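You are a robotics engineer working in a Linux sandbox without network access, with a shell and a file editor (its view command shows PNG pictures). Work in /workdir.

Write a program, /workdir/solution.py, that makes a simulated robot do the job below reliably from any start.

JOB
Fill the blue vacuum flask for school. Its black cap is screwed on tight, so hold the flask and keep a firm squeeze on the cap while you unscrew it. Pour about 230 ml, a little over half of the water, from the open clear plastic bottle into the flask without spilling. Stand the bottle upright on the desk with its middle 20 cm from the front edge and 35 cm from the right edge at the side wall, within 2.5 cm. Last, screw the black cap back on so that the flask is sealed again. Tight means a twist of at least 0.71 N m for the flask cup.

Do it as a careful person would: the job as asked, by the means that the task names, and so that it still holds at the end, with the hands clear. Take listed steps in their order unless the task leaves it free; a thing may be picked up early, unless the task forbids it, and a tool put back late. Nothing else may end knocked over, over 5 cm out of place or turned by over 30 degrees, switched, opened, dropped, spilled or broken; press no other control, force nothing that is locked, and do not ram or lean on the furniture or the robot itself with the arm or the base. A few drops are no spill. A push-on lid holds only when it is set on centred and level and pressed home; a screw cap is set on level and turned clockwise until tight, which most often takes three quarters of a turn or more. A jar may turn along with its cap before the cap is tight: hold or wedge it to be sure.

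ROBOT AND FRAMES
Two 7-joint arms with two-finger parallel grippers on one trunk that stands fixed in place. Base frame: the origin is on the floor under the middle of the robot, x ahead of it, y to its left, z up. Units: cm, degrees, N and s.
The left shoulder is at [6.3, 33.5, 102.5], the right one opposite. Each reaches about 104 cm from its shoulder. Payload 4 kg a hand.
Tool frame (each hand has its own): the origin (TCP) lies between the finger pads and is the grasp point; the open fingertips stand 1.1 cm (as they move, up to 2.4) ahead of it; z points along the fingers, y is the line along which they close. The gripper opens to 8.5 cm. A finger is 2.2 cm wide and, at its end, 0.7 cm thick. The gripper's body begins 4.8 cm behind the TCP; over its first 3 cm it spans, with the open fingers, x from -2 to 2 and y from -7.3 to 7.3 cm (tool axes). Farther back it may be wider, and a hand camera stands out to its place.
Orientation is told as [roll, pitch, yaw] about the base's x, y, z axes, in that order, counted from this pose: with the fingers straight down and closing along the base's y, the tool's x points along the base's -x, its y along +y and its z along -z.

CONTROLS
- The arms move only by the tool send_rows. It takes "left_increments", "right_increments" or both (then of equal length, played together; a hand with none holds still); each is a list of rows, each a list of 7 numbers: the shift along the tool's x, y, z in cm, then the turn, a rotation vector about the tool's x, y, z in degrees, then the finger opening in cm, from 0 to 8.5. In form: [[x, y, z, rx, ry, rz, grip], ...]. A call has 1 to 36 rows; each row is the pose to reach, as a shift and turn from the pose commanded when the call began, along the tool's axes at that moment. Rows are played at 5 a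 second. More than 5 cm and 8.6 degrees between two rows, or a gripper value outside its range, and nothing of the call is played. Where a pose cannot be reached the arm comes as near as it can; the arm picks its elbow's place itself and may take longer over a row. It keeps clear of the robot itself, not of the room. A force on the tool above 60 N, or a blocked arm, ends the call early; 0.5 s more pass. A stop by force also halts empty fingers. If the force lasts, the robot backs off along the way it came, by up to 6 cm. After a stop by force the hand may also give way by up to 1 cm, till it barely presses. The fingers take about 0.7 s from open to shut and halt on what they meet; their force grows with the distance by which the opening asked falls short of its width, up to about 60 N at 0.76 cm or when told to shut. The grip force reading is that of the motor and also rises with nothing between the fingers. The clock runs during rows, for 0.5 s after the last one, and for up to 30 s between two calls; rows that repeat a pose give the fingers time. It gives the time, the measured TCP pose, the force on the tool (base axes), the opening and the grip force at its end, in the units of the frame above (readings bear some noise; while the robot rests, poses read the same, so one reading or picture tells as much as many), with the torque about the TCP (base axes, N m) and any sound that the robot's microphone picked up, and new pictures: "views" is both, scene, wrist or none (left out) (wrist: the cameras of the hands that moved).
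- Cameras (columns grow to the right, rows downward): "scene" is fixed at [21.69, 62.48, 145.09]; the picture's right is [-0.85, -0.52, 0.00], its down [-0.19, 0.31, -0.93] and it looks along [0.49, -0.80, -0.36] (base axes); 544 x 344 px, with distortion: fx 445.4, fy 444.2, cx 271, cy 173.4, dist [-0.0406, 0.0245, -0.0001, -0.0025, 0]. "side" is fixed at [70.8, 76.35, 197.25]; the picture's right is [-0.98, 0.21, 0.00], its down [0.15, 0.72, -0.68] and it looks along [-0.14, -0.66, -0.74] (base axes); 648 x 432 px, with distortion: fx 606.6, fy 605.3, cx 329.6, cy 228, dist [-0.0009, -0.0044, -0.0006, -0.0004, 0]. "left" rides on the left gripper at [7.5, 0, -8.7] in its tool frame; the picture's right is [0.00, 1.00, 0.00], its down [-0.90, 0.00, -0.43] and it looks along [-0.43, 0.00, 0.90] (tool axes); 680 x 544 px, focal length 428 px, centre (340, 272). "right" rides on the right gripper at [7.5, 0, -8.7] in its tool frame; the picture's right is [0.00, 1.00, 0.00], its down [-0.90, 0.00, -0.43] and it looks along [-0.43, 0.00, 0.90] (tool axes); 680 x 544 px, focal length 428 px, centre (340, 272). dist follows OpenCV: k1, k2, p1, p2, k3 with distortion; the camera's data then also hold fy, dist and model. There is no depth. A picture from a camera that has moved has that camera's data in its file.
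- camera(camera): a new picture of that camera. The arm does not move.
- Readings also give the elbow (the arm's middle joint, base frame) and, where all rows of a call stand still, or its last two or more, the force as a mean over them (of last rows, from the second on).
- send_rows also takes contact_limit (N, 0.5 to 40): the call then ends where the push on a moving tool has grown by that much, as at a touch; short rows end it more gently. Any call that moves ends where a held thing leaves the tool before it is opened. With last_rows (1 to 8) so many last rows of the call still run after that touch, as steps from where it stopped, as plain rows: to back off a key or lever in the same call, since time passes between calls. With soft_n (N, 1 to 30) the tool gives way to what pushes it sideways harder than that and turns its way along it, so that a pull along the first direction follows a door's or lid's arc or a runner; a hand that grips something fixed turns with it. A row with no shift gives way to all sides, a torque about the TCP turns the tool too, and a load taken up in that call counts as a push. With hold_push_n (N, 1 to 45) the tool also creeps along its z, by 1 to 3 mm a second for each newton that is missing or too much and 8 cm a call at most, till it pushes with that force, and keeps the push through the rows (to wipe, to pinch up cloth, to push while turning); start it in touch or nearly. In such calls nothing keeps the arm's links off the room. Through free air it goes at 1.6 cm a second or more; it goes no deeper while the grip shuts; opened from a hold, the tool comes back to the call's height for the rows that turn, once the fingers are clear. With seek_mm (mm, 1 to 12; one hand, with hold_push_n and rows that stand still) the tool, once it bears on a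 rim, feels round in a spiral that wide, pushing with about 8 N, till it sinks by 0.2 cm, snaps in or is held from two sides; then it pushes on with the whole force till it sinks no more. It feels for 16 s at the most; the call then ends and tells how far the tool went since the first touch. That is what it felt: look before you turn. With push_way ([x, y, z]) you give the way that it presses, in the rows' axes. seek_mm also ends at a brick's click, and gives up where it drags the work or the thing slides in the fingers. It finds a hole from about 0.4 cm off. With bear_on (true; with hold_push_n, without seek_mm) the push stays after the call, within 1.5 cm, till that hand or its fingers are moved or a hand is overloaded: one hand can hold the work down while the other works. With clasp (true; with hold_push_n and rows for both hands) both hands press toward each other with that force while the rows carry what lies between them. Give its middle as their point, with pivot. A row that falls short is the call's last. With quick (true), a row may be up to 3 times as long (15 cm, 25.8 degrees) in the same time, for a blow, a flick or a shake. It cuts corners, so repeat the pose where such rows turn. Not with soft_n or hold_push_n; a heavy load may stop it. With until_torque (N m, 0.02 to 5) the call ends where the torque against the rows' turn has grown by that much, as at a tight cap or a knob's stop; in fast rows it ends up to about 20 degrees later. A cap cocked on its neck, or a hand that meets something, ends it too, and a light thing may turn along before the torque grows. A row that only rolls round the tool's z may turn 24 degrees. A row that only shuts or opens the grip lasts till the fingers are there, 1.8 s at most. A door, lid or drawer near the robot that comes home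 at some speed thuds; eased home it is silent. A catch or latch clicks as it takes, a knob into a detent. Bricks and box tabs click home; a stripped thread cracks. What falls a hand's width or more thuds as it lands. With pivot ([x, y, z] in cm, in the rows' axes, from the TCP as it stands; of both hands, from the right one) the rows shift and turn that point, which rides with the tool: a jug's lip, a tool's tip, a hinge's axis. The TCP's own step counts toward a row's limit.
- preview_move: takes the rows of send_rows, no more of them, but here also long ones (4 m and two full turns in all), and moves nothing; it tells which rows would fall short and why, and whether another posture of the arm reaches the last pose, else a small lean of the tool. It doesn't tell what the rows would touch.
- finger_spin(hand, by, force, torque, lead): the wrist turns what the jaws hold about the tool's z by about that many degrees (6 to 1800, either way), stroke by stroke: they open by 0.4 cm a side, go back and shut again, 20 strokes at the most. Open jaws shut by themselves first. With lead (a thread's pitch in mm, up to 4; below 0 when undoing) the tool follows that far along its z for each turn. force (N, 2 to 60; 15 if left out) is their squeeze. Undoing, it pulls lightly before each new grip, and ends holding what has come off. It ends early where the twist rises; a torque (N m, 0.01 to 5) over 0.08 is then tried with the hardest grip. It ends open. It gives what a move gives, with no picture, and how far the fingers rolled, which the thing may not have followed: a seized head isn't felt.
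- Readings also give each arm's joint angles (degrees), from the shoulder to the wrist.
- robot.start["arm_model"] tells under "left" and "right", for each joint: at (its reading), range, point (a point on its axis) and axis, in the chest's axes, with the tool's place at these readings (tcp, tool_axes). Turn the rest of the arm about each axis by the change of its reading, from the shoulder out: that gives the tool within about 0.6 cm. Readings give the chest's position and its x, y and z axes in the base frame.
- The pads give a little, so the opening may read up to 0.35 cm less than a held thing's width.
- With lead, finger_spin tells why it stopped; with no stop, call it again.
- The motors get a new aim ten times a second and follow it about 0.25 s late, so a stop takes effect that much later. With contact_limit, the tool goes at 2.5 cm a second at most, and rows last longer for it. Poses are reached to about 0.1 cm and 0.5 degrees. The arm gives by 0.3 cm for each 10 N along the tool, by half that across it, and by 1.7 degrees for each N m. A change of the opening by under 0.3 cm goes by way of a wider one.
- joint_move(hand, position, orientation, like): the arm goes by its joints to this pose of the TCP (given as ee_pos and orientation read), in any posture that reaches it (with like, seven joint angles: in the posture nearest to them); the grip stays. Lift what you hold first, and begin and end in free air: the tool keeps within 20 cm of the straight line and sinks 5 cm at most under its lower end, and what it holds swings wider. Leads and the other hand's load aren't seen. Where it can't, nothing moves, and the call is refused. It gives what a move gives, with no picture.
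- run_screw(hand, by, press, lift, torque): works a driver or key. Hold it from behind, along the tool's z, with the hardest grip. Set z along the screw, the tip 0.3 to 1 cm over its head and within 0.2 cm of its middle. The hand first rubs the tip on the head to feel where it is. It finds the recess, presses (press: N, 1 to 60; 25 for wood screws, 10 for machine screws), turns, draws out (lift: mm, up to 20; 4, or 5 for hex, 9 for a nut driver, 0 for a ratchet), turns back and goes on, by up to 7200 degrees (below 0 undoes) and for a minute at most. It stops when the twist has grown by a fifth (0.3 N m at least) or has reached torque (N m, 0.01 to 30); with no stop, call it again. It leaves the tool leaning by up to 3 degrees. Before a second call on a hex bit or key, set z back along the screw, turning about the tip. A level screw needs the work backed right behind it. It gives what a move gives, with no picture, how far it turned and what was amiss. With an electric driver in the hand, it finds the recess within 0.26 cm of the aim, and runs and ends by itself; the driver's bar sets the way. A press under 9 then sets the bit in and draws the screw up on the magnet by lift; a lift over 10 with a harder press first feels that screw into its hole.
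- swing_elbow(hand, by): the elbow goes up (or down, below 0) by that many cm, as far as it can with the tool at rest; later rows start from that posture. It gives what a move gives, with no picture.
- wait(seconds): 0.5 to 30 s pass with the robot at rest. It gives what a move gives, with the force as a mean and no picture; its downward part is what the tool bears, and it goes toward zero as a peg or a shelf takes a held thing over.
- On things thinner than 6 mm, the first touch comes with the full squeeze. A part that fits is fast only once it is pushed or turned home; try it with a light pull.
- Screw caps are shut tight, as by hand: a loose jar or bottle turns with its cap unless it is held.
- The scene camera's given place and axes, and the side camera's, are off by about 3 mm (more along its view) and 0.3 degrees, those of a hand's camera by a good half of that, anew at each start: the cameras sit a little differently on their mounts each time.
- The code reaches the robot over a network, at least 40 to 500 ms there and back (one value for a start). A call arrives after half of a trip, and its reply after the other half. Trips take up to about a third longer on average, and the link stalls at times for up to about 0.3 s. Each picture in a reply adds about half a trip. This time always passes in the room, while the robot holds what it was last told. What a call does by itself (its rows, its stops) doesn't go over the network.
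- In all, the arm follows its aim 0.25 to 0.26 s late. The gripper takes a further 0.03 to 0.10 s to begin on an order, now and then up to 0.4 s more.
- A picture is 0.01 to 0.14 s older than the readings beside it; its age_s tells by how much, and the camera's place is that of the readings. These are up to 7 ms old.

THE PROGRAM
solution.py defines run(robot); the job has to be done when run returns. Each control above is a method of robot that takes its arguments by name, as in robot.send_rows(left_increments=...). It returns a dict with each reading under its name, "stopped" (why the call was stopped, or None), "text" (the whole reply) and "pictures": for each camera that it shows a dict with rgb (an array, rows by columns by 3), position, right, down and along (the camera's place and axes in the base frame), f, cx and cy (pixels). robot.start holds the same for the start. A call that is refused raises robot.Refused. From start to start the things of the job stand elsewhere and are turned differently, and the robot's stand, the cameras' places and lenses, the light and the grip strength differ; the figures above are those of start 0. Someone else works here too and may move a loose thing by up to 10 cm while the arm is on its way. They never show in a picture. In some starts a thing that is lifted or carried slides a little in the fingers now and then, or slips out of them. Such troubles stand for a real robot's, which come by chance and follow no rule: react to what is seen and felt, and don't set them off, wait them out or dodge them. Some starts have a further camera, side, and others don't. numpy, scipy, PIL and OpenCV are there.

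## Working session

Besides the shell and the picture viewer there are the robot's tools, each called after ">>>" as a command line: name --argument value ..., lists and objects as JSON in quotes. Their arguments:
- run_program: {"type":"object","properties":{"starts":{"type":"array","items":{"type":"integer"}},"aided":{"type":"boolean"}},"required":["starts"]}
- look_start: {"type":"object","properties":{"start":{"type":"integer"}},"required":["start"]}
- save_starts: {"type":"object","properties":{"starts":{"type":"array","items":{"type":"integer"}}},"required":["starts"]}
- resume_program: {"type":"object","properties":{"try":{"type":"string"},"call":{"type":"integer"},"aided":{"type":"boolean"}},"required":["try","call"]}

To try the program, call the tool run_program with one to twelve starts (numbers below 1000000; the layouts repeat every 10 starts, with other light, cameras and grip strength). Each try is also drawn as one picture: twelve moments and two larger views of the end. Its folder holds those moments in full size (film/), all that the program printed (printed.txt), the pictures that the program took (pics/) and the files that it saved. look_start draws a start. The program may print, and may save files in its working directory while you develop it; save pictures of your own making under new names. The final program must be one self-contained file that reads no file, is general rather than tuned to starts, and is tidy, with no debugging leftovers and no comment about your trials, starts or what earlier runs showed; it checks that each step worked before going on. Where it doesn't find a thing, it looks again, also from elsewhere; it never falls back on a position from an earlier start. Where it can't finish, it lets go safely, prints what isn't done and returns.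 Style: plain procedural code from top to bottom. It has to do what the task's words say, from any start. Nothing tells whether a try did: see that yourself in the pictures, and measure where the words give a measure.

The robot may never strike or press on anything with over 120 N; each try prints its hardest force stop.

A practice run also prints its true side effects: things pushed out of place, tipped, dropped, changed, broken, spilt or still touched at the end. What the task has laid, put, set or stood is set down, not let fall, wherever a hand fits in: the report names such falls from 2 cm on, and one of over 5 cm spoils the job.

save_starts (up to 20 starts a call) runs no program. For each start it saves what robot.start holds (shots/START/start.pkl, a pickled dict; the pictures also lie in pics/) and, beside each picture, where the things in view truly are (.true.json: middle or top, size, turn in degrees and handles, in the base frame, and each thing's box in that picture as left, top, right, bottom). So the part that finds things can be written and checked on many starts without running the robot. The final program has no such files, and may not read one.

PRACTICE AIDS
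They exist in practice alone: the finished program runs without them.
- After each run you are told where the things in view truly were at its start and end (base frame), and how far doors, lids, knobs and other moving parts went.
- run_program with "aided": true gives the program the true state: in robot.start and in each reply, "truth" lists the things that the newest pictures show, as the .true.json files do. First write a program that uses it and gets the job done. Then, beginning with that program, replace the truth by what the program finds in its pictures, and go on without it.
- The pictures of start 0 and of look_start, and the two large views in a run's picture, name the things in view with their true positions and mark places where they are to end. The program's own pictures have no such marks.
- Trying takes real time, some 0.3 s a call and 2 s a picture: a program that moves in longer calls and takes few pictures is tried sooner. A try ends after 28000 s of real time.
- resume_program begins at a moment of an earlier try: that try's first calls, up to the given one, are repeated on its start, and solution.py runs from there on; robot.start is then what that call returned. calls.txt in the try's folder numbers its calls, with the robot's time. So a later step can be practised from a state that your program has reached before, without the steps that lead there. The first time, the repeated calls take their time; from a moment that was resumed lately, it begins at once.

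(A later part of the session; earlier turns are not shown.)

View /tmp/ends.png

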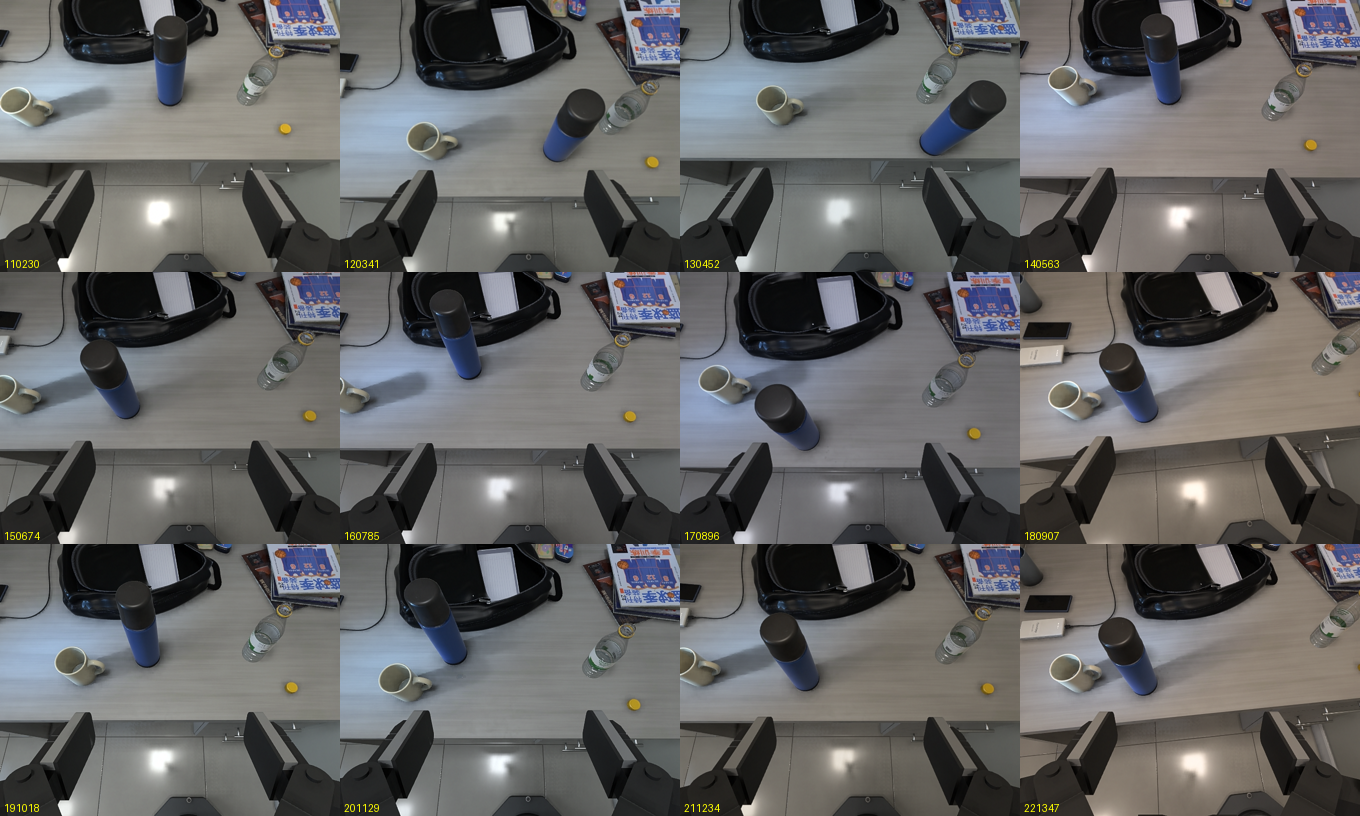

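View /tmp/slipsA.png

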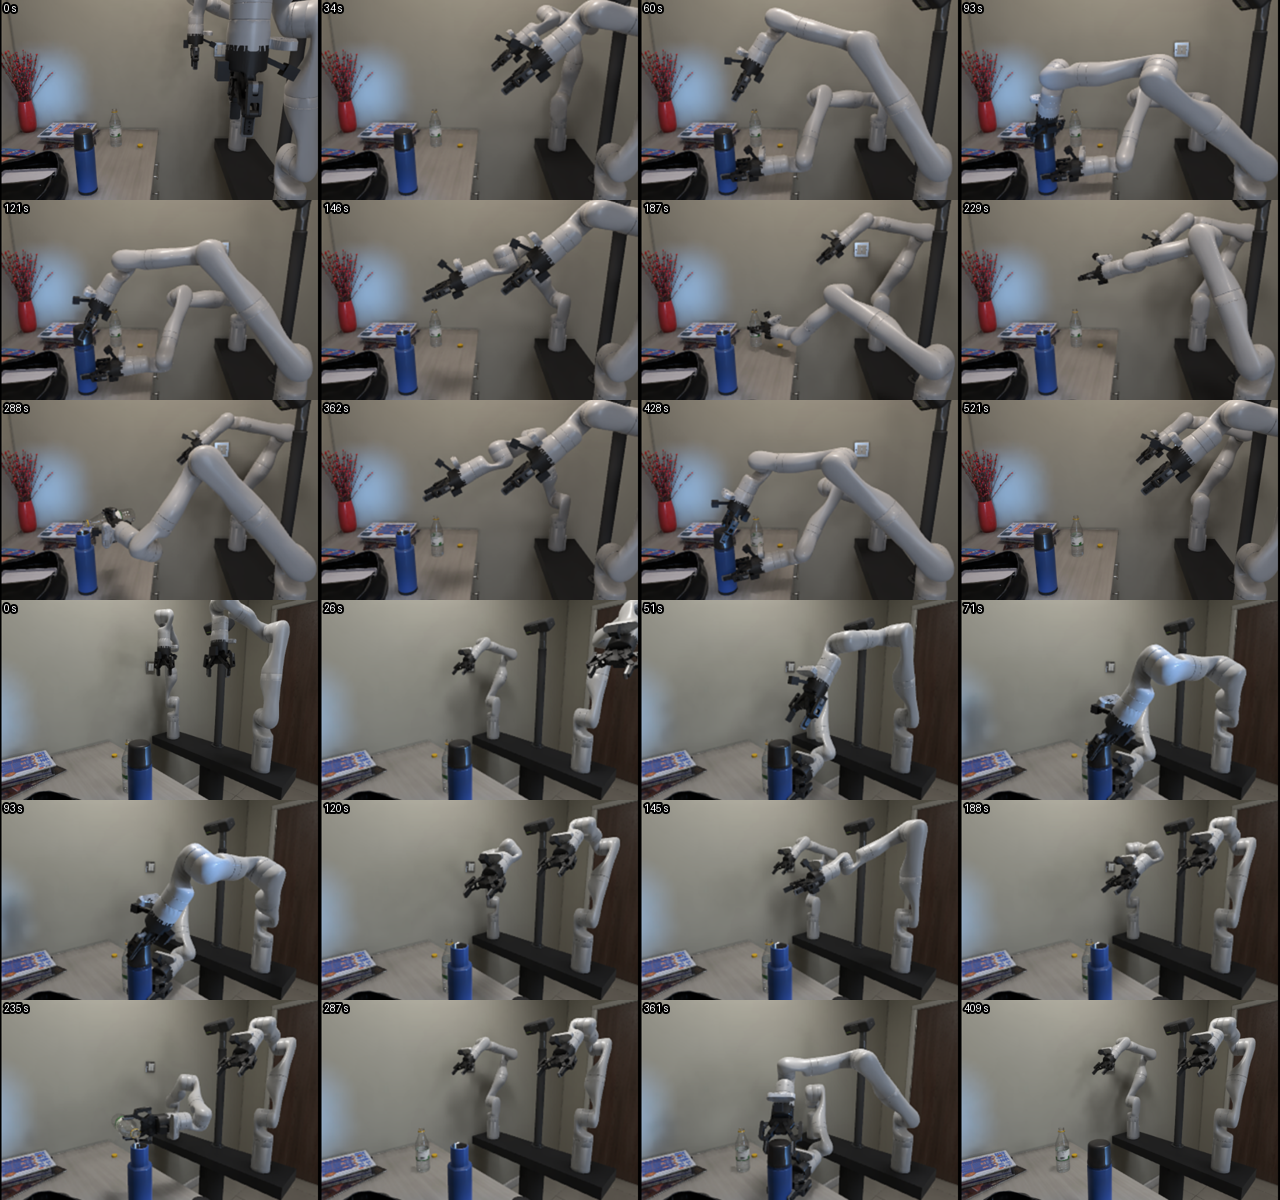

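View /tmp/slipsB.png

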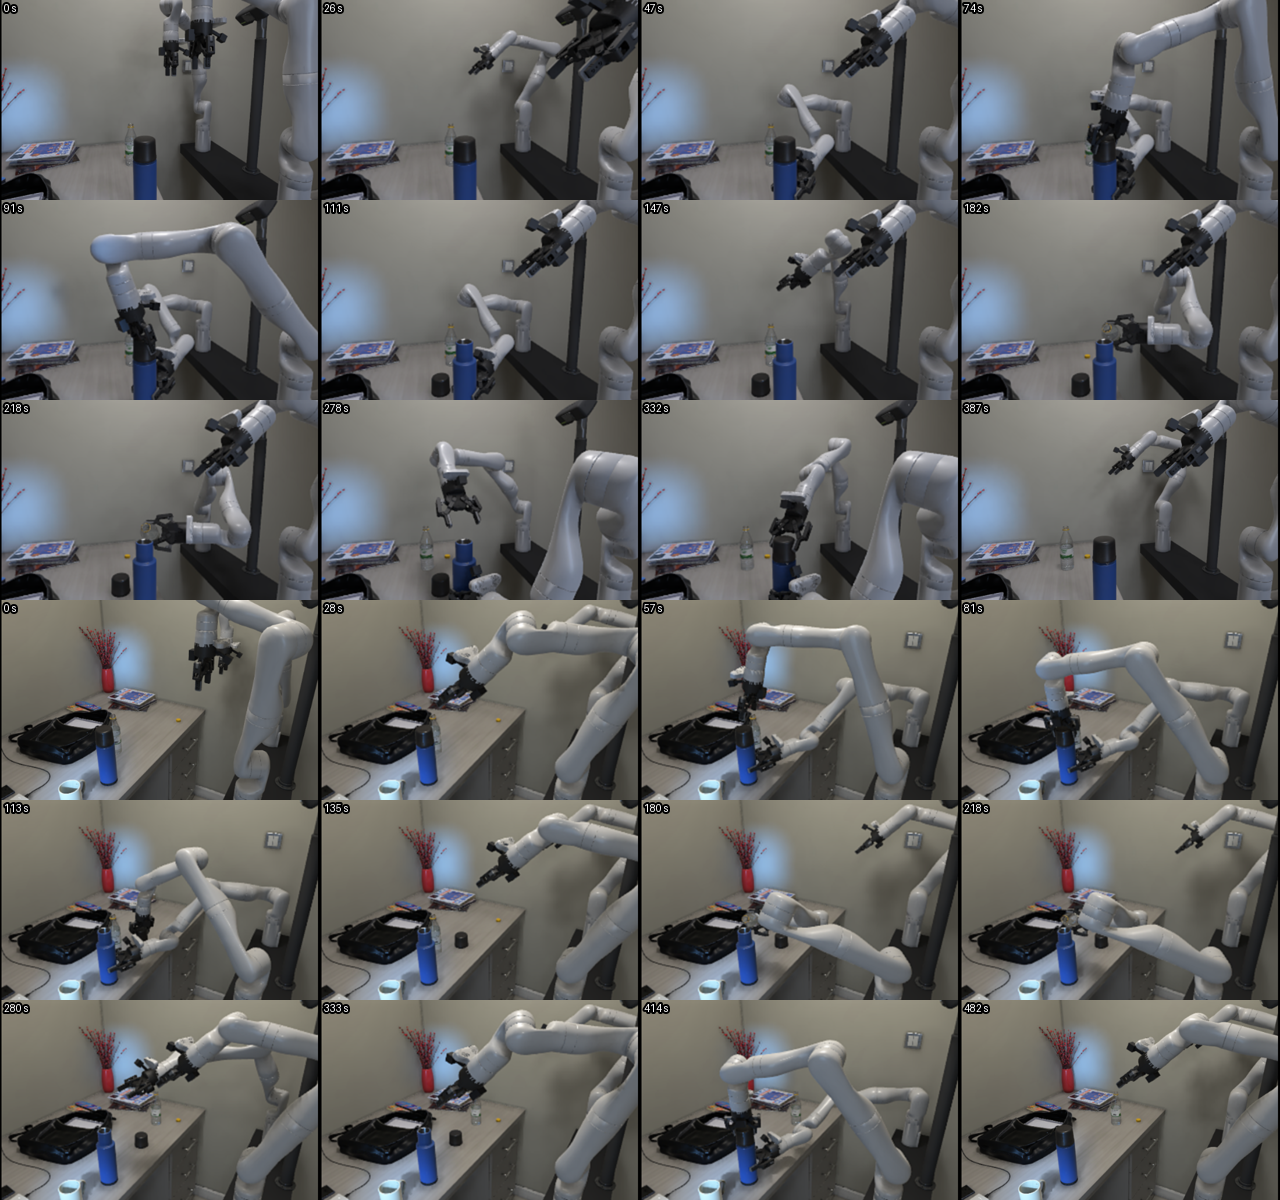

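```bash
cd /workdir && md5sum solution.py && wc -l solution.py && python3 -m py_compile solution.py && echo compiled && grep -nE "open\(|pickle|imread|imwrite|truth|np\.load|np\.save|^import|^from" solution.py; ls -dt */ | head; ls -l --time-style=full-iso solution.py
```

```text
927a2ad0a6f80e6bc94d2c986194883e  solution.py
1333 solution.py
compiled
7:import cv2
8:import numpy as np
9:from scipy.ndimage import map_coordinates
10:from scipy.spatial.transform import Rotation
__pycache__/
runs/
dev/
src/
shots/
pics/
start0/
-rw-r--r-- 1 agent agent 64749 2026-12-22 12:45:28.318799585 +0000 solution.py
```

```bash
cd /workdir && for f in $(find . -path '*037*' -name printed.txt | sort); do echo "=== $f"; cat $f | cut -c1-200 | tail -12; done
```

```text
=== ./runs/037_start110230/printed.txt
The cap is off after 386 degrees.
237 ml are in the flask.
The cap is tight after 353 degrees, with 1.03 N m.
The job is done.
=== ./runs/037_start120341/printed.txt
The cap is off after 401 degrees.
240 ml are in the flask.
The cap is tight after 355 degrees, with 0.98 N m.
The job is done.
=== ./runs/037_start130452/printed.txt
The cap is off after 371 degrees.
239 ml are in the flask.
The cap is tight after 350 degrees, with 1.04 N m.
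The job is done.
=== ./runs/037_start140563/printed.txt
The cap is off after 406 degrees.
Setback: the left hand was stopped: stopped in row 4 (left hand): the held thing left the tool; the commanded pose is now the measured one.
243 ml are in the flask.
The cap is tight after 408 degrees, with 1.00 N m.
The job is done.
=== ./runs/037_start150674/printed.txt
The cap is off after 378 degrees.
232 ml are in the flask.
The cap is tight after 352 degrees, with 0.95 N m.
The job is done.
=== ./runs/037_start160785/printed.txt
The cap is off after 367 degrees.
Setback: the left hand was stopped: stopped in row 1 (left hand): the held thing left the tool; the commanded pose is now the measured one.
232 ml are in the flask.
The cap is tight after 353 degrees, with 1.07 N m.
The job is done.
=== ./runs/037_start170896/printed.txt
The cap is off after 388 degrees.
Setback: the left hand was stopped: stopped in row 13 (left hand): the held thing left the tool; the commanded pose is now the measured one.
235 ml are in the flask.
The cap is tight after 354 degrees, with 1.02 N m.
The job is done.
=== ./runs/037_start180907/printed.txt
Setback: the right arm took another posture than planned.
The cap is off after 386 degrees.
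229 ml are in the flask.
Setback: the left hand was stopped: stopped in row 12 (left hand): the held thing left the tool; the commanded pose is now the measured one.
The cap is tight after 358 degrees, with 1.01 N m.
The job is done.
=== ./runs/037_start191018/printed.txt
The cap is off after 416 degrees.
237 ml are in the flask.
The cap is tight after 352 degrees, with 0.95 N m.
The job is done.
=== ./runs/037_start201129/printed.txt
The cap is off after 363 degrees.
234 ml are in the flask.
The cap is tight after 354 degrees, with 1.03 N m.
The job is done.
=== ./runs/037_start211234/printed.txt
The cap is off after 378 degrees.
221 ml are in the flask.
The cap is tight after 356 degrees, with 1.00 N m.
The job is done.
=== ./runs/037_start221347/printed.txt
The cap is off after 378 degrees.
243 ml are in the flask.
The cap is tight after 352 degrees, with 0.98 N m.
The job is done.
```

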